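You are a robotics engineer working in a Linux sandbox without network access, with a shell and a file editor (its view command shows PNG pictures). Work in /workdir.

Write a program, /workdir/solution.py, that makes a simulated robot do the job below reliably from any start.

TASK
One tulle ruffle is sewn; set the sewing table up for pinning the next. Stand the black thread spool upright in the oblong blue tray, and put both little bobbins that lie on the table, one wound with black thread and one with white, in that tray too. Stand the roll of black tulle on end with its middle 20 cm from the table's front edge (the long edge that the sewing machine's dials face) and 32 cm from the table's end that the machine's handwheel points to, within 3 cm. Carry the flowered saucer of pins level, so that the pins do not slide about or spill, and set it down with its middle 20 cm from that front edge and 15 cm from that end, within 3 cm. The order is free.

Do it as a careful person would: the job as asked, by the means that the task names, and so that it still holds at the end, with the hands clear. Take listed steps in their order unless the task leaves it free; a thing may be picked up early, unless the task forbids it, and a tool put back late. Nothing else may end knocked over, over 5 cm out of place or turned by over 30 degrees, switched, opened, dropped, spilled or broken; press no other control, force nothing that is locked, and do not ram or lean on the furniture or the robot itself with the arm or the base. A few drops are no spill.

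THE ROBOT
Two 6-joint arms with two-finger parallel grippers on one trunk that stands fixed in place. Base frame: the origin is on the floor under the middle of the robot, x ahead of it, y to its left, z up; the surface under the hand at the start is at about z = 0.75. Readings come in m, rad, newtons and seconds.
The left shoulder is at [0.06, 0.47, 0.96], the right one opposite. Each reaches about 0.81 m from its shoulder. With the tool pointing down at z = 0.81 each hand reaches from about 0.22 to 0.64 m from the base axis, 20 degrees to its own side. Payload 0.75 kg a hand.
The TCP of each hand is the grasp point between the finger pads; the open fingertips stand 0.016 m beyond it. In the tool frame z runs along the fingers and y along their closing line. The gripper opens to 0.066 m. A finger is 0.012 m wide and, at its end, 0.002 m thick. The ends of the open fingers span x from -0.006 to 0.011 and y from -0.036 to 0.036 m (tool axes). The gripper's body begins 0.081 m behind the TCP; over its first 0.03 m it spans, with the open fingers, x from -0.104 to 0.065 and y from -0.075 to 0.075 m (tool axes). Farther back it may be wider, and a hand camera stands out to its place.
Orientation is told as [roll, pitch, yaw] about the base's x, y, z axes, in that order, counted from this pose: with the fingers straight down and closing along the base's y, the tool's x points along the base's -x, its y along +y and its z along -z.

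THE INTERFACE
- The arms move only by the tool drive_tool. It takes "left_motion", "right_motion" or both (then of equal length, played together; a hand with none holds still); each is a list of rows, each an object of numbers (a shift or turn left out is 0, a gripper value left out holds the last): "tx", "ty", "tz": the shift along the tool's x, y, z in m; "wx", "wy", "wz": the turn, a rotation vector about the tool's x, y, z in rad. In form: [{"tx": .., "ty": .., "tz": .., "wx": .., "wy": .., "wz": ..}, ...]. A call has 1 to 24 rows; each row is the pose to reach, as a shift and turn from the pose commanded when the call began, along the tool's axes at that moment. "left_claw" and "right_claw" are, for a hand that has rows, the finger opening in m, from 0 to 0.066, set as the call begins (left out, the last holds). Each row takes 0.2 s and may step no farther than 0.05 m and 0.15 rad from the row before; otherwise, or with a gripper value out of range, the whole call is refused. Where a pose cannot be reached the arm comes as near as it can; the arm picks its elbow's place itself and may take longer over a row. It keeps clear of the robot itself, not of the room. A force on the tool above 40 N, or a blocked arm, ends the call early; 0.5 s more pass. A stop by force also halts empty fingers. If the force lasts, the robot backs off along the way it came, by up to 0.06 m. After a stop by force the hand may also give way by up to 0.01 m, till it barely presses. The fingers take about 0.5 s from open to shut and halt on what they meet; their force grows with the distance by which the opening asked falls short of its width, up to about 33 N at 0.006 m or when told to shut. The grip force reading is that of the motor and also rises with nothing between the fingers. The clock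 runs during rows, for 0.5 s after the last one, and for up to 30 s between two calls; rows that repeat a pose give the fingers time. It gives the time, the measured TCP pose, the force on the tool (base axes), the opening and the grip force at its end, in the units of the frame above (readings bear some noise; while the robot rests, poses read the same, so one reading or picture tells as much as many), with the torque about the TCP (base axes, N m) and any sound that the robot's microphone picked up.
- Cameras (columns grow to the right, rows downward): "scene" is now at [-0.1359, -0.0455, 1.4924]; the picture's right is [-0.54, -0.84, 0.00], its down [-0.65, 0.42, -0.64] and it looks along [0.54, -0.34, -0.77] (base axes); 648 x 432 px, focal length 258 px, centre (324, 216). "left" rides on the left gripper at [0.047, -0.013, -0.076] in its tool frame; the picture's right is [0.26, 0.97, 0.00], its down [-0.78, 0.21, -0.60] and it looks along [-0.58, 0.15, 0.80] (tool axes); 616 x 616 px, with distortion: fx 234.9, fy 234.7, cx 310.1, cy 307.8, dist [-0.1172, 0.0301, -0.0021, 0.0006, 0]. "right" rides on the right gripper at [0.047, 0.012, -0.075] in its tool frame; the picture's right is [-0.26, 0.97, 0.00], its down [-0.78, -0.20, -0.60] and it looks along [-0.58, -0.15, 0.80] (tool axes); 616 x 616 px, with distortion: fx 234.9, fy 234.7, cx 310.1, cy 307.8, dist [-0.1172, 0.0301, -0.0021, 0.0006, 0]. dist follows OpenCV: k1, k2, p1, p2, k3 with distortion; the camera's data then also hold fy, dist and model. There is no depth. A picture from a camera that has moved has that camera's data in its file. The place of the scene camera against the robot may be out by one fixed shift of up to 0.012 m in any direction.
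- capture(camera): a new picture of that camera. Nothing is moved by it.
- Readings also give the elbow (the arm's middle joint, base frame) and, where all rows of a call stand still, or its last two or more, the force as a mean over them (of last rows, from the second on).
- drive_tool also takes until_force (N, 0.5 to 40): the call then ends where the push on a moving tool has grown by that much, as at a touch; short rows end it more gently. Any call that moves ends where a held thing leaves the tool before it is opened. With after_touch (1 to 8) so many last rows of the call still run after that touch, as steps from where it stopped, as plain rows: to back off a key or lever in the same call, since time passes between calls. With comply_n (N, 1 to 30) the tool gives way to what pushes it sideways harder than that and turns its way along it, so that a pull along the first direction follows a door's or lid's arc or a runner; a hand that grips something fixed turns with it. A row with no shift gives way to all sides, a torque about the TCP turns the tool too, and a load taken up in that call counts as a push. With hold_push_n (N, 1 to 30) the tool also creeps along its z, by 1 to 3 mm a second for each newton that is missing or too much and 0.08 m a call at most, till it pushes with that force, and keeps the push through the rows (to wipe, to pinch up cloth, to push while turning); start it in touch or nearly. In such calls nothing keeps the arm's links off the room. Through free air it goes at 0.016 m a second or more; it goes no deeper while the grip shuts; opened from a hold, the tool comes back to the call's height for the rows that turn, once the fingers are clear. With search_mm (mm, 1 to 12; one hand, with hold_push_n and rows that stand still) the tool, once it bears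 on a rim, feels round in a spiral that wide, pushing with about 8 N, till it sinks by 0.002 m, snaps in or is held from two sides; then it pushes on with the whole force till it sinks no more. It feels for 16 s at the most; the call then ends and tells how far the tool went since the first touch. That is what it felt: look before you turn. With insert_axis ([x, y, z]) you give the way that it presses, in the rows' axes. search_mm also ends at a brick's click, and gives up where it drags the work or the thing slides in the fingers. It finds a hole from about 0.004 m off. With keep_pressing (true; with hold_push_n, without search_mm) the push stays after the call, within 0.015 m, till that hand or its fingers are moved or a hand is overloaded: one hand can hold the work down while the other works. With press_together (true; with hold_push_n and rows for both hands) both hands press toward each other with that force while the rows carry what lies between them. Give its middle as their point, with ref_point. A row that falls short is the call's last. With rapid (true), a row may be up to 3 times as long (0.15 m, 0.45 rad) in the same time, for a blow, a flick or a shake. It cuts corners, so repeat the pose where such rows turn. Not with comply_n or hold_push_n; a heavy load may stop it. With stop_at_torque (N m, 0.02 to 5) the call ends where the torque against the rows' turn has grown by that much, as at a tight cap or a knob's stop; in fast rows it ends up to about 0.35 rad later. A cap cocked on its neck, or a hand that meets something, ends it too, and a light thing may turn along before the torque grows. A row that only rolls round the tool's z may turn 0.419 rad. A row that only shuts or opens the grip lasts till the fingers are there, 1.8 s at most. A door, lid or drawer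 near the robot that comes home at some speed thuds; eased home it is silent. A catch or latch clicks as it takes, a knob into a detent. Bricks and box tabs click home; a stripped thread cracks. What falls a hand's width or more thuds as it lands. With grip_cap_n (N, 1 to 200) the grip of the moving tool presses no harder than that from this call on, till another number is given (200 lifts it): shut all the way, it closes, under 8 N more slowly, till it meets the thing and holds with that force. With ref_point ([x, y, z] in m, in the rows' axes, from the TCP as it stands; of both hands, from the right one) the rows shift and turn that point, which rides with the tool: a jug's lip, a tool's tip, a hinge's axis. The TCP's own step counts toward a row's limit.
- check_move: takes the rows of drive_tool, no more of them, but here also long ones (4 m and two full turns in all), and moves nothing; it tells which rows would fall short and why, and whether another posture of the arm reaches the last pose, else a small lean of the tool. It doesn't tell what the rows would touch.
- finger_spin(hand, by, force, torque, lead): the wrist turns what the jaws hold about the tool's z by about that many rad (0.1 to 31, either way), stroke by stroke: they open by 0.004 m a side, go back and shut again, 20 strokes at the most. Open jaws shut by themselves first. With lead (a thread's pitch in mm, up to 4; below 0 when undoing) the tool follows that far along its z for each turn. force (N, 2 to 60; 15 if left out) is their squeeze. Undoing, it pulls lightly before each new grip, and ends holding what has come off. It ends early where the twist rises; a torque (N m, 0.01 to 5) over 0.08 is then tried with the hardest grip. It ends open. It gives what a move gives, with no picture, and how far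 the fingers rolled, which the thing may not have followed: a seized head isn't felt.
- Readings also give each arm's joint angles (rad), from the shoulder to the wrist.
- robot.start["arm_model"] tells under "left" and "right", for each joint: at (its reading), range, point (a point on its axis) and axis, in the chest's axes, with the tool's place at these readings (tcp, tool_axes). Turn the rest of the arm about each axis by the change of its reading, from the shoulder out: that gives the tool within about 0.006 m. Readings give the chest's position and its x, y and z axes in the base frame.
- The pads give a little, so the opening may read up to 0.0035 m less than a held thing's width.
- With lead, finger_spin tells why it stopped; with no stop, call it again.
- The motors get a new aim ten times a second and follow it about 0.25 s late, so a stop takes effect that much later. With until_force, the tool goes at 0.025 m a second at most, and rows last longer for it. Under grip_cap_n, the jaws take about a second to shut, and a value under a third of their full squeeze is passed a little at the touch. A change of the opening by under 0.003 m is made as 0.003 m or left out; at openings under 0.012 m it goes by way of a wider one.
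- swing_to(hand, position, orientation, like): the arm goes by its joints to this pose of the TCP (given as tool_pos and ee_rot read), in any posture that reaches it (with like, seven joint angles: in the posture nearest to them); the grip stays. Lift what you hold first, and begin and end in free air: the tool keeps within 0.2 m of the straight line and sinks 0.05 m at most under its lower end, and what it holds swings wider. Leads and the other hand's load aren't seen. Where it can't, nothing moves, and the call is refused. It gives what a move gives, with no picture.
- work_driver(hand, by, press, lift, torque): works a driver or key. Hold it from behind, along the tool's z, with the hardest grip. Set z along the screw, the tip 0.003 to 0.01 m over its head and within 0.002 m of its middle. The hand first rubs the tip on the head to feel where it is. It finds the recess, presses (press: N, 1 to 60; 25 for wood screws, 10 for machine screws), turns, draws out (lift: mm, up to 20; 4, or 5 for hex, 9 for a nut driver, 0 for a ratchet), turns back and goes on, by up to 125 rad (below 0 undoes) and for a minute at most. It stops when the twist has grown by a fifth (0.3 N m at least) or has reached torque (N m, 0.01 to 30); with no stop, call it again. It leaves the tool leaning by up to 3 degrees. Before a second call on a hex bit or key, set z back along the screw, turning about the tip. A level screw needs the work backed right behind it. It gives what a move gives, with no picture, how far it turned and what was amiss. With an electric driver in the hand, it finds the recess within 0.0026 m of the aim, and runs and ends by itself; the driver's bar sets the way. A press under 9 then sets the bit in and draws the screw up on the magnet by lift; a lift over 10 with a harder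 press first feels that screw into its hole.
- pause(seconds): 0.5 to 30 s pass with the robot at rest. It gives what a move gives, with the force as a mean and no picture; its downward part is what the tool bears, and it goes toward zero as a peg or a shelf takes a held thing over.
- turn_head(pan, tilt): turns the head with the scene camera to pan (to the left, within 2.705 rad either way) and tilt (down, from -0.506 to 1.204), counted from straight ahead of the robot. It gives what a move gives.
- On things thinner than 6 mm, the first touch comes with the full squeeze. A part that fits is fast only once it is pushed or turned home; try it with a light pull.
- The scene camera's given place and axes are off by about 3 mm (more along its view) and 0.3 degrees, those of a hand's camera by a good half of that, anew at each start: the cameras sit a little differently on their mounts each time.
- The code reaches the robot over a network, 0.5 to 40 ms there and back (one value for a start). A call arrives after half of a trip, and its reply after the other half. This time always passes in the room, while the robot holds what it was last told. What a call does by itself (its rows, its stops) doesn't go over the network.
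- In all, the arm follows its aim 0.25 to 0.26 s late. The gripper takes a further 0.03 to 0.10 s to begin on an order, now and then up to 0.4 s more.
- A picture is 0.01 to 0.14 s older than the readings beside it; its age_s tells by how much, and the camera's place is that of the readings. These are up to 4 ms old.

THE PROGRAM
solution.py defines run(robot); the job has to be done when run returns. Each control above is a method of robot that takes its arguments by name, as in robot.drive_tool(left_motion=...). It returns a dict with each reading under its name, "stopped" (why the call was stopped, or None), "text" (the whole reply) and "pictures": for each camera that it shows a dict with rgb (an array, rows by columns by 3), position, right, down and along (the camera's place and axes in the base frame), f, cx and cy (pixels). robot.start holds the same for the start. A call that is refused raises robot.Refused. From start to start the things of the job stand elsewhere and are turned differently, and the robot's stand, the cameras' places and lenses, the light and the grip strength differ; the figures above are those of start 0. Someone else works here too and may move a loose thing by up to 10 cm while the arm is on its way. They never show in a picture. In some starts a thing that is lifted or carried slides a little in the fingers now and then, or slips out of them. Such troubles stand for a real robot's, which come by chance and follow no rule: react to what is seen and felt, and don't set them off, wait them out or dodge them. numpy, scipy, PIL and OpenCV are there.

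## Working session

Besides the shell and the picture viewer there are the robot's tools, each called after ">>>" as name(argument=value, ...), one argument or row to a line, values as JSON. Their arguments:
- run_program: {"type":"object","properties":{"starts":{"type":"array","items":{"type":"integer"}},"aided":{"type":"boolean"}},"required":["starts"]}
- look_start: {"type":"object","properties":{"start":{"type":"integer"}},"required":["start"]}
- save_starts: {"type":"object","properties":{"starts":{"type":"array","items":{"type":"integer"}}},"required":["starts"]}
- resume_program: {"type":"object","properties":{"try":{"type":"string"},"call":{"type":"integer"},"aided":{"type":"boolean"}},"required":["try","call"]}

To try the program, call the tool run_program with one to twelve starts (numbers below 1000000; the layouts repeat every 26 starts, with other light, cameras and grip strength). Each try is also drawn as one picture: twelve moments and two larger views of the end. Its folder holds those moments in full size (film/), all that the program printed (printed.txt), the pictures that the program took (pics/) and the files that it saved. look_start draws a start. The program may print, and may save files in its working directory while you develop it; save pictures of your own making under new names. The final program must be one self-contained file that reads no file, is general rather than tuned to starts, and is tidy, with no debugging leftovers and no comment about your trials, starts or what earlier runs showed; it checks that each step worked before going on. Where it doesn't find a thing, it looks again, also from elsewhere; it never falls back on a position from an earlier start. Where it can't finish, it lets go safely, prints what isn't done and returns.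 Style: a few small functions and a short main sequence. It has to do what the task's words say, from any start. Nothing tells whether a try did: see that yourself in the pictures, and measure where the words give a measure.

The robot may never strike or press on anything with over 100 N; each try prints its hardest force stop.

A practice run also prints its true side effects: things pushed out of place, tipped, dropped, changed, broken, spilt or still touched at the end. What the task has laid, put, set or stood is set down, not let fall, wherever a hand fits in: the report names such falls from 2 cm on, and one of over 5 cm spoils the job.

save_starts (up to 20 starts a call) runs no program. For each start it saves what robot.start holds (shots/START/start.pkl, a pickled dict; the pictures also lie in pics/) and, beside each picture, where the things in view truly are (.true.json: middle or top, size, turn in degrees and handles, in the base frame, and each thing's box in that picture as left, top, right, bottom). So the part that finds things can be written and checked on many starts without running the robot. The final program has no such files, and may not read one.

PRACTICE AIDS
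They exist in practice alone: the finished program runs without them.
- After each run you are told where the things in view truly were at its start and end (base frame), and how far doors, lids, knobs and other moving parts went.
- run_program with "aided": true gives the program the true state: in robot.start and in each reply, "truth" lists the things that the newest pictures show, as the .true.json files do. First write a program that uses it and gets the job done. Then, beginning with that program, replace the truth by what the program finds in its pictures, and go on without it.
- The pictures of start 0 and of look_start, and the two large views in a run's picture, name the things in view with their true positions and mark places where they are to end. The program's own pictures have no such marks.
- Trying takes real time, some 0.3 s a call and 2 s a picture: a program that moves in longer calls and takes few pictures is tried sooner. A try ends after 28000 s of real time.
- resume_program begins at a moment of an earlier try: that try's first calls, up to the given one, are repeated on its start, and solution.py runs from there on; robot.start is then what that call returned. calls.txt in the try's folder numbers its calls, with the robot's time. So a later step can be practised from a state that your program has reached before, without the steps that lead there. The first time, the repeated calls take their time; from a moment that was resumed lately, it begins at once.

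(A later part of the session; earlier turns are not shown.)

View /workdir/v/a.png

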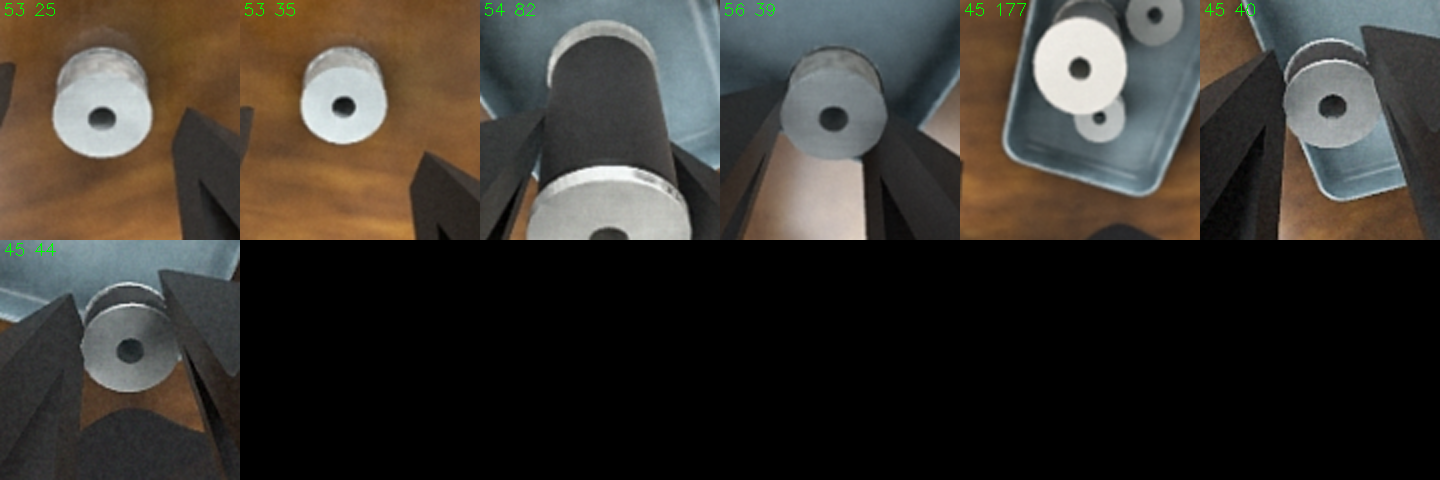

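```bash
cd /workdir && wc -l src/*.py && cat build.sh && cat src/00_head.py src/10_view.py src/20_find.py
```

```text
   62 src/00_head.py
  140 src/10_view.py
  171 src/20_find.py
  148 src/30_arm.py
  109 src/40_plan.py
  128 src/50_table.py
  127 src/60_handle.py
  140 src/70_tray.py
  156 src/80_large.py
   52 src/90_main.py
 1233 total
#!/bin/bash
# build.sh final | dev | <experiment file>
cd /workdir
case $1 in
 final) cat src/*.py > solution.py;;
 dev) cat src/*.py dev/wrap.py dev/hooks.py > solution.py;;
 *) cat src/*.py $1 dev/wrap.py dev/hooks.py > solution.py;;
esac
python3 -c "import solution"
"""Sets the sewing table up: bobbins and spool into the tray, tulle roll and saucer of pins to their places."""
import math
from collections import namedtuple

import cv2
import numpy as np
from scipy.optimize import least_squares
from scipy.spatial.transform import Rotation

TABLE_Z = 0.75
UP = np.array([0.0, 0.0, 1.0])
TOOL_DOWN = np.diag([-1.0, 1.0, -1.0])
PAD_X = 0.005  # the middle of the finger pads along the tool's x
MAX_STRETCH = 0.92  # beyond this share of an arm's length, its friction reads as a large force

# Sizes of the things (m): radius and height.
SIZES = {"bobbin": (0.0102, 0.012), "spool": (0.0135, 0.055), "roll": (0.043, 0.16), "saucer": (0.074, 0.028)}
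CORE_RADIUS = 0.021
TRAY_HALF, TRAY_HEIGHT, TRAY_WALL, TRAY_FLOOR = np.array([0.035, 0.055]), 0.016, 0.004, 0.004
TOP_THICKNESS = 0.022


class Setback(Exception):
    """A step did not work and has to be begun anew."""


# ---------------------------------------------------------------- geometry

def length(v):
    return np.linalg.norm(v, axis=-1)


def unit(v):
    return v / length(v)[..., None]


def at(place, z):
    return np.array([place[0], place[1], z])


def along(angle):
    return np.array([math.cos(angle), math.sin(angle), 0.0])


def around(count):
    """Points on the level unit circle."""
    angles = np.arange(count) * 2 * np.pi / count
    return np.c_[np.cos(angles), np.sin(angles), np.zeros(count)]


def turn(rotvec):
    return cv2.Rodrigues(np.asarray(rotvec, float))[0]


def turn_between(start, end):
    return Rotation.from_matrix(end @ start.T).as_rotvec()


def tool_axes(heading, lean, spin=0.0):
    """Fingers down, their tips leant toward the heading, then spun about themselves."""
    return turn(UP * heading) @ turn([0, -lean, 0]) @ TOOL_DOWN @ turn(UP * spin)


# ---------------------------------------------------------------- pictures

def white_balanced(rgb):
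    """Take out the colour cast that the robot's own dark grey parts show."""
    pixels = cv2.blur(rgb, (4, 4))[::4, ::4].reshape(-1, 3)
    bright = pixels.max(1)
    grey = pixels[(bright > 20) & (bright < 110) & (pixels.min(1) > 0.7 * bright)]
    return rgb / np.median(grey / grey.mean(1, keepdims=True), 0) if len(grey) > 200 else rgb


class View:
    """A new picture of one camera, addressed by points of the room."""

    def __init__(self, picture):
        self.rgb = white_balanced(picture["rgb"].astype(np.float32))
        self.pos = np.array(picture["position"], float)
        self.rot = Rotation.from_matrix(np.c_[picture["right"], picture["down"], picture["along"]]).as_matrix()
        self.focal = np.array([picture["f"], picture.get("fy", picture["f"])])
        self.centre = np.array([picture["cx"], picture["cy"]]) - 0.5
        self.dist = np.array(picture.get("dist", np.zeros(5)), float)

    def pixels(self, points):
        local = (points - self.pos) @ self.rot
        x, y = (np.clip(local[..., i] / np.maximum(local[..., 2], 1e-6), -3, 3) for i in (0, 1))
        k1, k2, p1, p2, k3 = self.dist
        r2 = x * x + y * y
        gain = 1 + r2 * (k1 + r2 * (k2 + r2 * k3))
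        bent = np.stack([x * gain + 2 * p1 * x * y + p2 * (r2 + 2 * x * x),
                         y * gain + p1 * (r2 + 2 * y * y) + 2 * p2 * x * y], -1)
        return bent * self.focal + self.centre

    def colours(self, points):
        """Colours at a two-dimensional array of points; NaN outside the picture."""
        return cv2.remap(self.rgb, self.pixels(points).astype(np.float32), None, cv2.INTER_LINEAR,
                         borderValue=(np.nan,) * 3)

    def onto(self, points, z):
        """Slide points along their lines of sight to height z."""
        rays = points - self.pos
        return self.pos + rays * (z - self.pos[2]) / rays[..., 2:]


def capture(robot, camera):
    return View(robot.capture(camera=camera)["pictures"][camera])


def plane(low, high, z, step):
    x, y = np.meshgrid(np.arange(low[0], high[0], step), np.arange(low[1], high[1], step), indexing="ij")
    return np.stack([x, y, np.full_like(x, z)], -1)


def tan(rgb):
    """Above 0 for wood, card and yellow thread, near 0 for white, grey and black, below 0 for blue."""
    return rgb[..., 0] - rgb[..., 2]


def warmth(rgb):
    return tan(rgb) / (rgb.sum(-1) + 30)


def blueness(rgb):
    return (rgb[..., 1:].mean(-1) - rgb[..., 0]) / (rgb.sum(-1) + 30)


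def paleness(rgb):
    return rgb.min(-1)


def neighbours(image, radius, count=12):
    """For each cell of an image, the values on a circle round it (along a new first axis)."""
    pad = int(radius) + 2
    wide = np.pad(image, pad, mode="edge")
    rows, cols = image.shape
    return np.stack([wide[i:i + rows, j:j + cols] for i, j, _ in np.rint(around(count) * radius).astype(int) + pad])


def peaks(score, grid, least, spacing, most):
    score = np.nan_to_num(score).astype(np.float32)
    top = (score >= cv2.dilate(score, np.ones((spacing, spacing), np.uint8))) & (score > least)
    return grid[top][np.argsort(-score[top])[:most]]


def level_axes(normal):
    """Axes (rows) whose third is the normal."""
    first = unit(np.cross([0.0, 1.0, 0.01], normal))
    return np.array([first, np.cross(normal, first), normal])


def spoke_edges(view, centre, normal, radii, change, count):
    """On each spoke of a circle, the first point where change(colours along the spoke) rises clearly."""
    spokes = centre + (around(count) @ level_axes(normal))[:, None] * np.linspace(*radii, 60)[:, None]
    levels = np.nan_to_num(change(view.colours(spokes))).astype(np.float32)
    slopes = np.gradient(cv2.GaussianBlur(levels, (0, 1), 2.0), axis=1)
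    points = []
    for spoke, level, slope in zip(spokes, levels, slopes):
        i = int(np.argmax(level > max(0.08, 0.35 * level.max())))
        while 0 < i < 58 and slope[i + 1] > slope[i]:
            i += 1
        while i > 1 and slope[i - 1] > slope[i]:
            i -= 1
        if 0 < i < 57 and slope[i] > 0:
            weights = np.maximum(slope - 0.7 * slope[i], 0) * (np.abs(np.arange(60) - i) < 8)
            points.append(np.average(spoke, 0, weights))
    return np.reshape(points, (-1, 3))


def fit_circle(view, edge, centre, normal, radius):
    """The circle of known radius, facing about that way, that is seen at the edge points; and their misses (px)."""
    rays, tilts = unit(edge - view.pos), level_axes(normal)[:2]

    def misses(x):
        facing = unit(normal + x[3:] @ tilts)
        ranges = (x[:3] - view.pos) @ facing / (rays @ facing)
        spokes = view.pos + rays * ranges[:, None] - x[:3]
        squash = np.abs(np.sum(unit(spokes) * unit(np.cross(rays, np.cross(facing, spokes))), 1))
        return (length(spokes) - radius) * squash / np.abs(ranges) * view.focal[0]

    x = np.r_[centre, 0, 0]
    for scale in (2.0, 0.4):
        x = least_squares(lambda x: np.r_[misses(x), 3 * x[3:]], x, loss="cauchy", f_scale=scale,
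                          x_scale=[0.001] * 3 + [0.03] * 2, max_nfev=15).x
    return x[:3], unit(normal + x[3:] @ tilts), misses(x)


Circle = namedtuple("Circle", "centre normal share")


def trace_circle(view, centre, normal, radius, change, spans, count=36):
    """Fit a circle to the edge near a guess. Its size tells its distance; share is how much of it was seen."""
    facing = normal
    for span in spans:
        edge = spoke_edges(view, centre, facing, np.multiply(span, radius), change, count)
        if len(edge) < count / 3:
            return Circle(centre, normal, 0.0)
        guess = view.pos + (centre - view.pos) * radius / np.median(length(edge - centre))
        centre, facing, miss = fit_circle(view, edge, guess, normal, radius)
    size = radius / length(centre - view.pos) * view.focal[0]
    return Circle(centre, facing, np.sum(np.abs(miss) < 0.35 + min(0.025 * size, 1.0)) / count)


# ---------------------------------------------------------------- finding things

def find_table_edge(view, low, high, z, across):
    """The straight edge where wood begins along base axis `across`: a point on it and its slant (rad), or None."""
    grid = plane(low, high, z, 0.002)
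    wood = np.nan_to_num(tan(view.colours(grid)))
    grid, wood = (grid.swapaxes(0, 1), wood.T.copy()) if across == 0 else (grid, wood)
    rise = np.gradient(cv2.GaussianBlur(wood, (0, 1), 1.5), axis=1)
    middle, slants = len(rise) // 2, np.linspace(-0.12, 0.12, 121)
    votes = np.array([cv2.warpAffine(rise, np.array([[1, -s, s * middle], [0, 1, 0]]), rise.shape[::-1]).mean(0)
                      for s in slants])
    slant, place = np.unravel_index(votes.argmax(), votes.shape)
    return (grid[middle, place], slants[slant]) if votes.max() > 4 else None


def spot_roll(view, low, high):
    """The top of the roll from afar: a ring of card on a dark column that stands out against the table."""
    radius, height = SIZES["roll"]
    feet = ring_spots(view, low, high, 0, 40)[None] - UP * height
    if not feet.size:
        return None
    away = unit((feet - view.pos) * [1, 1, 0])
    sights = [(np.cross(UP, away) * s, z) for s in (-1, 1) for z in (0.02, 0.06, 0.1, 0.14)] + [(-away, 0), (away, height)]

    def dark(points):
        return np.nan_to_num(np.clip((125 - view.colours(points)[0, :, 0]) / 50, 0, 1))

    score = np.mean([dark(feet + out * (radius - 0.015) + UP * z) - dark(feet + out * (radius + 0.008) + UP * z)
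                     for out, z in sights], 0)
    good = np.flatnonzero(score > max(0.45, score.max() - 0.12))
    return feet[0, good[0]] + UP * height if len(good) else None


def ring_spots(view, low, high, least, most):
    """Places at the height of the roll's top that look like its ring of card in black tulle."""
    grid = plane(low, high, TABLE_Z + SIZES["roll"][1], 0.002)
    red = cv2.GaussianBlur(view.colours(grid)[..., 0], (0, 0), 0.8)
    ring = np.mean([neighbours(red, radius, 16) for radius in (9.2, 9.7, 10.2)], 0)
    steps = np.sort(ring - np.maximum(neighbours(red, 15, 16), neighbours(red, 4, 16)), 0)
    return peaks(steps[2:12].mean(0), grid, least, 9, most)


def find_roll(view, low, high):
    """The top of the roll from near by."""
    circles = [trace_circle(view, spot, UP, CORE_RADIUS, rise_of(lambda rgb: rgb[..., 0] ** 2 / 150), [(1.45, 0.7), (1.3, 0.8)])
               for spot in ring_spots(view, low, high, 4, 3)]
    return best_circle(circles, view, TABLE_Z + SIZES["roll"][1], 0.55)


def best_circle(circles, view, z, least):
    """The most complete of the circles whose size suits their height."""
    circles = [c for c in circles if c.share > least and abs(c.centre[2] - z) < 0.01 + 0.12 * length(c.centre - view.pos)]
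    return max(circles, key=lambda c: c.share, default=None)


def rise_of(measure):
    def change(rgb):
        values = measure(rgb)
        return (values - np.median(values[:, :4], 1, keepdims=True)) / 100
    return change


def trace_saucer(view, centre, normal):
    return trace_circle(view, centre, normal, SIZES["saucer"][0], rise_of(paleness),
                        [(1.25, 0.75), (1.12, 0.88), (1.07, 0.93)], 90)


def follow_saucer(view, centre, normal):
    """The saucer's rim near a guess. Seen at a slant, the trace needs a close guess of its height, so some are tried."""
    circles = [trace_saucer(view, centre + normal * rise, normal) for rise in (0, 0.006, -0.006)]
    best = max(circles, key=lambda circle: circle.share)
    return max(best, trace_saucer(view, best.centre, best.normal), key=lambda circle: circle.share)


def find_saucer(view, low, high):
    """The rim of the saucer, a white disc on the darker table."""
    grid = plane(low, high, TABLE_Z + SIZES["saucer"][1], 0.004)
    rgb = cv2.GaussianBlur(view.colours(grid), (0, 0), 1.0)
    steps = np.sort(np.nan_to_num(neighbours(paleness(rgb), 15, 24) - neighbours(paleness(rgb), 22, 24)), 0)
    on_wood = (neighbours(tan(rgb), 22, 24) - neighbours(tan(rgb), 15, 24) > 12).mean(0) > 0.35
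    circles = [trace_saucer(view, spot, UP) for spot in peaks(steps[6:18].mean(0) * on_wood, grid, 15, 9, 3)]
    return best_circle(circles, view, grid[0, 0, 2], 0.4)


def change_from_face(rgb):
    face = np.median(rgb[:, :4], 1, keepdims=True)
    return length(rgb - face) / (length(face) + 1)


def find_flanges(view, low, high, z, radius):
    """Centres of pale discs with a dark hole, as on top of a bobbin or spool, at about height z."""
    grid = plane(low, high, z, radius / 8)
    rgb = cv2.GaussianBlur(view.colours(grid), (0, 0), 0.8)
    ring = np.sort(neighbours(paleness(rgb), 5), 0)
    white = (np.abs(neighbours(warmth(rgb), 5).mean(0)) < 0.1) & (ring[6] > 45)
    centres = []
    for spot in peaks((ring[0] - paleness(rgb)) / (ring[6] + 10) * white, grid, 0.15, 7, 10):
        circle = best_circle([trace_circle(view, spot, UP, radius, change_from_face, [(0.55, 2.0), (0.6, 1.4)])], view, z, 0.7)
        if circle and length(view.onto(spot, circle.centre[2]) - circle.centre) < 0.2 * radius:
            centres.append(circle.centre)
    return centres


def thread_is_black(view, top):
    """Whether a spool's side is black; None if it is seen from too steeply above."""
    toward = view.pos - top
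    if length(toward[:2]) < 0.28 * toward[2]:
        return None
    bearing = math.atan2(toward[1], toward[0])
    side = np.array([[top + 0.012 * along(bearing + a) - UP * depth for a in (-0.4, 0, 0.4)] for depth in (0.016, 0.022, 0.028)])
    flange = np.median(view.colours(top + 0.009 * around(8)[None]))
    rgb = np.median(view.colours(side), (0, 1)) / flange
    return bool(rgb.max() < 0.6 and np.ptp(rgb) < 0.15)


Thing = namedtuple("Thing", "kind top black")


def stands_out(view, top, radius):
    """Whether a disc is seen clearly enough, on wood or on the tray, not to be a glint on the cloth."""
    rgb = view.colours(top + around(16) * radius * np.array([1.5, 2.2])[:, None, None])
    sight = view.pos - top
    return np.mean((warmth(rgb) > 0.03) | (blueness(rgb) > 0.04)) > 0.2 and length(sight[:2]) < max(1.5 * sight[2], 0.14)


def find_small(view, low, high):
    """The bobbins and spools that stand in a part of the table."""
    return [Thing(kind, top, thread_is_black(view, top) if kind == "spool" else None) for kind in ("bobbin", "spool")
            for top in find_flanges(view, low, high, TABLE_Z + SIZES[kind][1], SIZES[kind][0])
            if stands_out(view, top, SIZES[kind][0])]


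Tray = namedtuple("Tray", "foot yaw")


def tray_mask(view, tray, step):
    """The tray's silhouette, cast on the table's plane, as a square image round its foot."""
    ring = around(16)[:, :2] @ turn(UP * np.pi / 16)[:2, :2]
    foot = tray.foot + np.c_[ring * 0.008 + np.sign(ring) * (TRAY_HALF - 0.008), np.zeros(16)] @ turn(UP * tray.yaw).T
    cast = (view.onto(np.r_[foot, foot + UP * TRAY_HEIGHT], TABLE_Z) - tray.foot)[:, 1::-1] / step
    half = int(np.abs(cast).max()) + 2
    mask = np.zeros((2 * half + 1,) * 2, np.float32)
    return cv2.fillConvexPoly(mask, cv2.convexHull(np.rint((cast + half) * 16).astype(np.int32)), 1, shift=4)


def match_tray(view, low, high, tray, yaws, step):
    """Where a tray like this one, turned to one of the yaws, covers the most blue and the least wood; in doubt, near
    this one. Also the share of it that shows blue, and how much area it loses at least when shifted by 8 mm."""
    grid = plane(low, high, TABLE_Z, step)
    rgb = cv2.GaussianBlur(np.nan_to_num(view.colours(grid)), (0, 0), 0.0015 / step)
    blue = rgb[..., 1:].mean(-1) - rgb[..., 0]
    signs = np.clip(2.5 * blue / max(blue.max(), 15) - 0.5, 0, 1) - np.clip(tan(rgb) / 15 - 1, 0, 1)
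    signs = cv2.GaussianBlur(signs, (0, 0), 0.0015 / step) * step ** 2
    masks = [tray_mask(view, tray._replace(yaw=yaw), step) for yaw in yaws]
    areas = np.array([cv2.filter2D(signs, -1, mask, borderType=cv2.BORDER_CONSTANT) for mask in masks])
    doubt = 0.002 * length(grid - tray.foot) + 0.0002 * np.abs(yaws - tray.yaw)[:, None, None]
    k, i, j = np.unravel_index((areas - doubt).argmax(), areas.shape)
    loss = areas[k, i, j] - neighbours(areas[k], 0.008 / step)[:, i, j].max()
    return Tray(grid[i, j], yaws[k]), areas[k, i, j] / masks[k].sum() / step ** 2, loss


def find_tray(view, low, high, guess=None):
    """The blue tray; None if too little of it shows. Near a guess, one of its ends is enough."""
    first = guess or Tray(at((low + high) / 2, TABLE_Z), 0.0)
    rough, _, _ = match_tray(view, low, high, first, first.yaw + np.radians(np.arange(-90, 90, 10)), 0.003)
    near = guess and length(rough.foot - guess.foot) < 0.03 and abs(rough.yaw - guess.yaw) < 0.2
    tray, share, loss = match_tray(view, rough.foot - 0.11, rough.foot + 0.11, guess if near else rough,
                                   rough.yaw + np.radians(np.arange(-8, 9, 2)), 0.001)
    good = share > 0.15 and loss > 0.00004 if near else share > 0.4 and loss > 0.00015
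    return tray if good else None
```

```bash
cd /workdir && cat src/30_arm.py src/40_plan.py src/50_table.py
```

```text
# ---------------------------------------------------------------- arms

class Arm:
    """One arm. Its joints stick within a band round their aims, so the aims are set ahead by that band."""

    JOINTS = [0, 1, 3, 4, 5, 6]

    def __init__(self, robot, side):
        self.robot, self.side = robot, side
        self.sign = 1 if side == "left" else -1
        model, chest = robot.start["arm_model"][side], np.array(robot.start["chest position"])
        self.zero, self.limits, points, axes = (np.array(model[k])[self.JOINTS] for k in ("at", "range", "point", "axis"))
        self.points, self.axes = points + chest, unit(axes)
        self.home = model["tcp"] + chest, Rotation.from_matrix(np.transpose(model["tool_axes"])).as_matrix()
        self.shoulder = self.points[1]
        self.read(robot.start)
        self.aim, self.edge, self.load = self.q, np.zeros(6), None

    def read(self, reply):
        self.pos = np.array(reply[self.side + "_tool_pos"])
        self.rot = Rotation.from_euler("xyz", reply[self.side + "_ee_rot"]).as_matrix() @ TOOL_DOWN
        self.width = reply[self.side + "_gripper_width"]
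        angles = np.array(reply[self.side + "_joint angles"])[self.JOINTS]
        exact = self.inverse(self.pos, self.rot, angles, margin=-1)
        self.q = exact if exact is not None and np.abs(exact - angles).max() < 0.03 else angles

    def forward(self, q):
        """The tool's place, axes and Jacobian at joint angles q."""
        rot, shift, axes, points = np.eye(3), np.zeros(3), [], []
        for axis, point, angle in zip(self.axes, self.points, q - self.zero):
            axes.append(rot @ axis)
            points.append(rot @ point + shift)
            rot = rot @ turn(axis * angle)
            shift = points[-1] - rot @ point
        pos, axes = rot @ self.home[0] + shift, np.array(axes)
        return pos, rot @ self.home[1], np.c_[np.cross(axes, pos - points), axes].T

    def inverse(self, pos, rot, q, margin=0.08):
        """Joint angles near q for a pose; None if there are none that far within the joints' limits."""
        for _ in range(30):
            now_pos, now_rot, jacobian = self.forward(q)
            miss = np.r_[pos - now_pos, turn_between(now_rot, rot)]
            if np.abs(miss).max() < 1e-5:
                free = np.minimum(q - self.limits[:, 0], self.limits[:, 1] - q)
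                return q if free.min() > margin and free[2] > 3 * margin else None
            step = np.linalg.solve(jacobian.T @ jacobian + 1e-6 * np.eye(6), jacobian.T @ miss)
            q = q + step * min(1, 0.4 / np.abs(step).max())
        return None

    def bearing(self, place):
        return math.atan2(place[1] - self.shoulder[1], place[0] - self.shoulder[0])

    def attitude(self):
        """The heading and lean that the tool has now."""
        bearing = self.bearing(self.pos)
        heading = bearing + math.remainder(math.atan2(-self.rot[0, 1], self.rot[1, 1]) - bearing, math.tau)
        return heading, math.atan2(self.rot[:, 2] @ along(heading), -self.rot[2, 2])

    def stretch(self, pos, rot):
        """How far the wrist would be from the shoulder, as a share of the arm's length."""
        upper, fore, hand = length(np.diff([*self.points[[1, 2, 4]], self.home[0]], axis=0))
        return length(pos - hand * rot[..., 2] - self.shoulder) / (upper + fore)

    def posture(self, pos, rot):
        """Joint angles for a pose, with the elbow up and the wrist not flipped; None if it is out of reach."""
        bearing = self.bearing(pos)
        seed = np.array([0.0, 0.4, 1.2, 0.0, 1.4, 0.0])
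        seed[0] = self.bearing(self.forward(seed)[0]) - bearing
        start = self.forward(seed)[:2]
        path = self.line(start, (pos, rot), seed, (0.25, 0.5, 0.75))
        return path and self.inverse(pos, rot, path[-1])

    def band(self, q):
        """By how much an aim leads its joint: the middle and half width of the band (rad)."""
        pos, rot, _ = self.forward(q)
        lever = length((pos - 0.11 * rot[:, 2] - self.shoulder)[:2])
        return (np.array([0, -45 * (lever - 0.25), -2, 0, -1, 0]) / 1000,
                np.array([5, 11 + 54 * lever, 13, 4, 7, 4]) / 2000)

    def line(self, start, end, q, fractions):
        """Joint angles along the straight line between two poses; None if it leaves the arm's reach."""
        twist, path = turn_between(start[1], end[1]), []
        for t in fractions:
            q = self.inverse(start[0] + (end[0] - start[0]) * t, turn(twist * t) @ start[1], q, margin=0.02)
            if q is None:
                return None
            path.append(q)
        return path

    def lead(self, path):
        """The aims that make the joints follow a path."""
        middle, half = self.band(self.q)
        extra = np.clip(self.aim - self.q - middle - self.edge * half, -0.02, 0.02)
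        anchor, aims = self.q, []
        for q in path:
            moves = np.abs(q - anchor) > 0.001
            self.edge, anchor = np.where(moves, np.sign(q - anchor), self.edge), np.where(moves, q, anchor)
            middle, half = self.band(q)
            aims.append(q + middle + self.edge * half + extra)
        return aims

    def drive(self, aims, opening=None, **options):
        pos, rot, _ = self.forward(self.aim)
        rows = []
        for aim in aims:
            to_pos, to_rot, _ = self.forward(aim)
            row = np.r_[(to_pos - pos) @ rot, turn_between(rot, to_rot) @ rot]
            rows.append(dict(zip(("tx", "ty", "tz", "wx", "wy", "wz"), row.tolist())))
        options[self.side + "_motion"] = rows
        if opening is not None:
            options[self.side + "_claw"] = float(opening)
        self.arrive(self.robot.drive_tool(**options), aims[-1])

    def arrive(self, reply, aim):
        self.read(reply)
        self.aim = aim
        if reply["stopped"] or "out of reach" in reply["text"] or np.abs(aim - self.q).max() > 0.1:
            self.aim, self.edge = self.q, np.zeros(6)
            raise Setback(f"the {self.side} arm did not get there ({reply['stopped'] or 'it fell short'})")

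    def glide(self, pos, rot=None, step=0.022, **options):
        """Go straight to a pose, gently at both ends, by at most step (m) a row."""
        rot = self.rot if rot is None else rot
        twist = turn_between(self.rot, rot)
        count = math.ceil(1.5 * max(length(pos - self.pos), 0.25 * length(twist)) / step) + 2
        if count > 24:
            self.glide((self.pos + pos) / 2, turn(twist / 2) @ self.rot, step, **options)
            return self.glide(pos, rot, step, **options)
        t = np.arange(1, count + 1) / count
        path = self.line((self.pos, self.rot), (pos, rot), self.q, t * t * (3 - 2 * t))
        if path is None:
            raise Setback(f"the way is out of the {self.side} arm's reach")
        return self.drive(self.lead(path), **options)

    def swing(self, pos, rot):
        """Go by the joints to a pose."""
        q = self.posture(pos, rot)
        if q is None:
            raise Setback(f"the pose is out of the {self.side} arm's reach")
        self.edge = np.zeros(6)
        angles = Rotation.from_matrix(rot @ TOOL_DOWN).as_euler("xyz")
        self.arrive(self.robot.swing_to(hand=self.side, position=pos.tolist(), orientation=angles.tolist(),
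                                        like=np.insert(q, 2, 0.0).tolist()), q)

    def fingers(self, opening, rows=4, **options):
        self.drive([self.aim] * rows, opening, **options)


# ---------------------------------------------------------------- keeping clear

Block = namedtuple("Block", "centre half yaw radius top")  # an upright box with rounded corners
BASE_PLATE = Block((-0.1, 0.0), (0.28, 0.6), 0.0, 0.0, 0.833)


def block_of(kind, place):
    return Block(place[:2], (0.0, 0.0), 0.0, SIZES[kind][0], TABLE_Z + SIZES[kind][1])


def tray_walls(tray):
    axes, inner = turn(UP * tray.yaw)[:2, :2], TRAY_HALF - TRAY_WALL / 2
    return [Block(tray.foot[:2] + axes @ (inner * side), inner * np.abs(side[::-1]), tray.yaw, TRAY_WALL / 2, TABLE_Z + TRAY_HEIGHT)
            for side in np.array([(1, 0), (-1, 0), (0, 1), (0, -1)])]


def gaps(points, blocks, most=0.06):
    """How far each point is from the nearest block, up to `most`; below 0 within one."""
    least = np.full(points.shape[:-1], most)
    x, y, z = np.moveaxis(points, -1, 0)
    for block in blocks:
        cos, sin, _ = along(block.yaw)
        span = np.abs([[cos, sin], [sin, cos]]) @ block.half + block.radius + most
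        near = (z < block.top + most) & (np.abs(x - block.centre[0]) < span[0]) & (np.abs(y - block.centre[1]) < span[1])
        dx, dy, above = x[near] - block.centre[0], y[near] - block.centre[1], z[near] - block.top
        u, v = np.abs(dx * cos + dy * sin) - block.half[0], np.abs(dy * cos - dx * sin) - block.half[1]
        beside = signed_distance(u, v) - block.radius
        least[near] = np.minimum(least[near], signed_distance(beside, above))
    return least


def signed_distance(u, v):
    """Distance from the quadrant in which both are below 0."""
    return np.hypot(np.maximum(u, 0), np.maximum(v, 0)) + np.minimum(np.maximum(u, v), 0)


def hand_points(opening):
    """Points on the fingers, their rail, the motor, the camera and the wrist, in the tool's axes."""
    sections = ((0.016, 0.002, 0.0055), (0.008, 0.006, 0.007), (0.0, 0.009, 0.0085), (-0.01, 0.012, 0.011), (-0.02, 0.015, 0.014),
                (-0.03, 0.018, 0.017), (-0.04, 0.021, 0.02), (-0.055, 0.024, 0.024), (-0.07, 0.027, 0.028))
    points = [(PAD_X + x * half, side * (opening / 2 + y * thick), z) for z, thick, half in sections
              for x in (-1, 0, 1) for y in (0, 1) for side in (-1, 1)]
    for xs, y, zs in (((-0.03, 0.03), 0.075, (-0.081, -0.12)), ((-0.104, -0.04), 0.025, (-0.085, -0.15)),
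                      ((0.045, 0.065), 0.025, (-0.076, -0.1)), ((-0.04, 0.04), 0.03, (-0.16, -0.22))):
        points += [(a, b, z) for a in np.linspace(*xs, 3) for b in np.linspace(-y, y, round(y * 80) + 1) for z in zs]
    return np.array(points)


Load = namedtuple("Load", "kind top up")  # a held thing: the middle of its top and its axis, in the tool's axes


def load_points(load):
    radius, height = SIZES[load.kind]
    ring = load.top + around(16) @ level_axes(load.up) * radius
    return np.r_[ring, ring - load.up * height]


def clearance(pos, rot, shape, blocks):
    """The least gap of a shape that rides on the tool, less what the unsure tilt of the hand may take of it."""
    return (gaps(pos[..., None, :] + shape @ np.swapaxes(rot, -1, -2), blocks, 0.025) - 0.05 * length(shape)).min(-1)


Stance = namedtuple("Stance", "cost pos heading lean")


def best_stance(arm, tops, costs, load, lean, shape, blocks, heading_cost):
    """The pose with the most room that brings the load's top to one of these places; None if there is none."""
    options = []
    for heading in arm.bearing(tops.mean(0)) + np.radians(np.arange(-108, 109, 12)):
        rot = tool_axes(heading, lean)
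        pos = tops - rot @ load.top
        stretch = arm.stretch(pos + 0.06 * UP, rot)
        if stretch.min() > MAX_STRETCH:
            continue
        gap = clearance(pos, rot, shape, blocks)
        cost = (costs + 8 * np.maximum(1 - gap / 0.012, 0) ** 2 + (lean / 0.3) ** 2 + heading_cost(heading)
                + 30 * np.maximum(stretch - 0.85, 0) + 0.1 * (heading - arm.bearing(tops[0])) ** 2)
        options += [Stance(cost[i], pos[i], heading, lean) for i in np.flatnonzero((gap > -0.002) & (stretch < MAX_STRETCH))]
    for stance in sorted(options, key=lambda option: option.cost)[:12]:
        if all(arm.posture(stance.pos + UP * rise, tool_axes(stance.heading, lean)) is not None for rise in (0, 0.08)):
            return stance
    return None


def travel(arm, pos, heading, lean, shape, blocks, lowest, step=0.035):
    """Take the tool to a pose by the lowest way that is clear, but not below the height `lowest`."""
    turns = np.linspace(arm.attitude(), (heading, lean), 17)
    rots = np.array([tool_axes(*attitude) for attitude in turns])
    aside = np.cross(UP, pos - arm.pos) / max(length((pos - arm.pos)[:2]), 0.1)
    ways = []
    for rise in (0, 0.02, 0.045, 0.08, 0.13, 0.19):
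        for detour in (0, 0.05, -0.05, 0.1, -0.1):
            way = np.linspace(*(at(p, max(p[2], lowest + rise)) for p in (arm.pos, pos)), 17)
            way += np.outer(1 - np.abs(np.linspace(-1, 1, 17)), aside * detour)
            gap, stretch = clearance(way, rots, shape, blocks).min(), arm.stretch(way, rots).max()
            if stretch < 0.99:
                ways.append((20 * max(0.015 - gap, 0) + 3 * max(stretch - MAX_STRETCH, 0) + rise + 0.3 * abs(detour), way, detour))
    if not ways:
        raise Setback(f"no way there for the {arm.side} arm")
    _, way, detour = min(ways, key=lambda option: option[0])
    if way[0, 2] > arm.pos[2] + 0.004:
        arm.glide(way[0], step=step)
    if detour or abs(turns[-1, 0] - turns[0, 0]) > 2:
        arm.glide(way[8], rots[8], step)
    arm.glide(way[-1], rots[-1], step)
    if way[-1, 2] > pos[2] + 0.001:
        arm.glide(pos, rots[-1], step / 2)


# ---------------------------------------------------------------- the table and what is on it

SMALL_AREA = np.array([0.17, -0.5]), np.array([0.62, 0.48])
LARGE_AREA = np.array([0.15, -0.68]), np.array([0.98, 0.12])
EDGE_INSET, SLANT_NOISE = 0.004, 0.015  # an edge shows this far out in a picture (m), and up to this much aslant (rad)
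Sight = namedtuple("Sight", "view tray loose inside")


class Table:
    """The robot at the table, and where it last saw each thing. Things in the tray are kept in the tray's axes."""

    def __init__(self, robot):
        self.robot = robot
        self.arms = {side: Arm(robot, side) for side in ("right", "left")}
        self.corner = self.tray = self.roll = self.saucer = self.head = None
        self.loose, self.contents = [], []
        self.shunned = []

    def place(self, from_front, from_end):
        foot, yaw = self.corner
        return foot + turn(UP * yaw) @ (from_front, from_end, 0)

    def from_tray(self, local):
        return self.tray.foot + local @ turn(UP * self.tray.yaw).T

    def to_tray(self, point):
        return (point - self.tray.foot) @ turn(UP * self.tray.yaw)

    def blocks(self, but=None):
        """What is in the way, apart from the thing whose top is at `but`."""
        things = [(thing.kind, thing.top) for thing in self.loose] + [("roll", self.roll), ("saucer", self.saucer)]
        blocks = [BASE_PLATE] + [block_of(kind, top) for kind, top in things if top is not None and top is not but]
        if self.tray:
            blocks += tray_walls(self.tray) + [block_of(thing.kind, self.from_tray(thing.top)) for thing in self.contents]
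        return blocks

    def move(self, arm, pos, heading, lean):
        """Travel with one arm, the other being parked."""
        self.park(self.arms["left" if arm.side == "right" else "right"])
        self.travel(arm, pos, heading, lean)

    def travel(self, arm, pos, heading, lean):
        """A load is carried slowly and low, an empty hand above the small things."""
        shape, load = hand_points(arm.width), arm.load
        if load:
            lowest = TABLE_Z + 0.015 + SIZES[load.kind][1] - load.top @ load.up
            travel(arm, pos, heading, lean, np.r_[shape, load_points(load)], self.blocks(), lowest, 0.018)
        else:
            travel(arm, pos, heading, lean, shape, self.blocks(), TABLE_Z + 0.11)

    def park(self, arm, swing=False):
        pos = np.array([0.25, 0.56 * arm.sign, 1.02])
        heading = arm.bearing(pos)
        if swing:
            arm.swing(pos, tool_axes(heading, 0))
        elif length(arm.pos - pos) > 0.04:
            self.travel(arm, pos, heading, 0)

    def scene(self, pan, tilt):
        if self.head != (pan, tilt):
            self.robot.turn_head(pan=pan, tilt=tilt)
            self.head = pan, tilt
        return capture(self.robot, "scene")

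    def look(self, arm):
        """Bring the tray and the small things up to date from a hand's picture. Returns the picture and what it shows."""
        view = capture(self.robot, arm.side)
        reach = 0.06 + view.pos[2] - TABLE_Z
        low, high = np.maximum(arm.pos[:2] - reach, SMALL_AREA[0]), np.minimum(arm.pos[:2] + reach, SMALL_AREA[1])
        tray = find_tray(view, low, high, self.tray) if not self.tray or length(arm.pos - self.tray.foot) < 0.17 else None
        self.tray = tray or self.tray
        loose, inside = [], []
        for thing in find_small(view, low, high):
            if arm.load and length(unit(thing.top - view.pos) - unit(arm.pos + arm.rot @ arm.load.top - view.pos)) < 0.12:
                continue
            if not self.tray or (np.abs(self.to_tray(thing.top)[:2]) > TRAY_HALF).any():
                loose.append(thing)
            elif tray:
                inside.append(thing._replace(top=self.to_tray(thing.top)))
        self.loose, self.contents = merged(self.loose, loose, 0.05), merged(self.contents, inside, 0.02)
        return Sight(view, tray, self.loose[:len(loose)], self.contents[:len(inside)])


def merged(old, new, within):
    """The newly seen things, then those of the old that they don't stand for."""
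    fresh, matches = list(new), {}
    pairs = sorted((length((a.top - b.top)[:2]) + 0.025 * ({a.black, b.black} == {True, False}), i, j)
                   for i, a in enumerate(new) for j, b in enumerate(old) if a.kind == b.kind)
    for distance, i, j in pairs:
        if distance < within and j not in matches and i not in matches.values():
            matches[j] = i
            if new[i].black is None:
                fresh[i] = new[i]._replace(black=old[j].black)
    return fresh + [thing for j, thing in enumerate(old) if j not in matches]


def survey(table, need):
    """Look over the table with the head's camera, from other angles too while need() gives None. Returns need()."""
    for arm in table.arms.values():
        table.park(arm)
    for pan, tilt in ((-0.35, 0.85), (-0.1, 0.95), (-0.6, 0.75)):
        view = table.scene(pan, tilt)
        table.tray = table.tray or find_tray(view, *SMALL_AREA)
        saucer = find_saucer(view, *LARGE_AREA)
        table.saucer = saucer and view.onto(saucer.centre, TABLE_Z + SIZES["saucer"][1])
        table.roll = spot_roll(view, *LARGE_AREA)
        if need() is not None:
            break
    return need()


def find_corner(table):
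    """Where the table's front edge meets its end, as the head's camera sees them, and how the table is turned."""
    survey(table, lambda: table.roll)
    front = end = None
    for pan, tilt in ((-0.35, 0.85), (-0.6, 0.75), (-0.15, 0.7)):
        end = end or find_table_edge(table.scene(pan, tilt), (0.35, -0.85), (0.9, -0.2), TABLE_Z, 1)
    for y, pan, tilt in ((0.22, 0.9, 0.75), (0.1, 1.1, 0.65), (0.35, 0.7, 0.85)):
        if not front:
            table.move(table.arms["left"], np.array([0.31, y, 0.95]), 0, 0.25)
            front = find_table_edge(table.scene(pan, tilt), (0.0, 0.72), (0.4, 1.1), TABLE_Z - TOP_THICKNESS, 0)
    if not (front and end):
        raise Setback("the table's edges were not found")
    yaw = end[1] if abs(end[1]) > SLANT_NOISE else 0.0
    back, leftward = along(yaw), along(yaw + np.pi / 2)
    table.corner = at(back * (front[0] @ back + EDGE_INSET) + leftward * (end[0] @ leftward + EDGE_INSET), TABLE_Z), yaw
    return True
```

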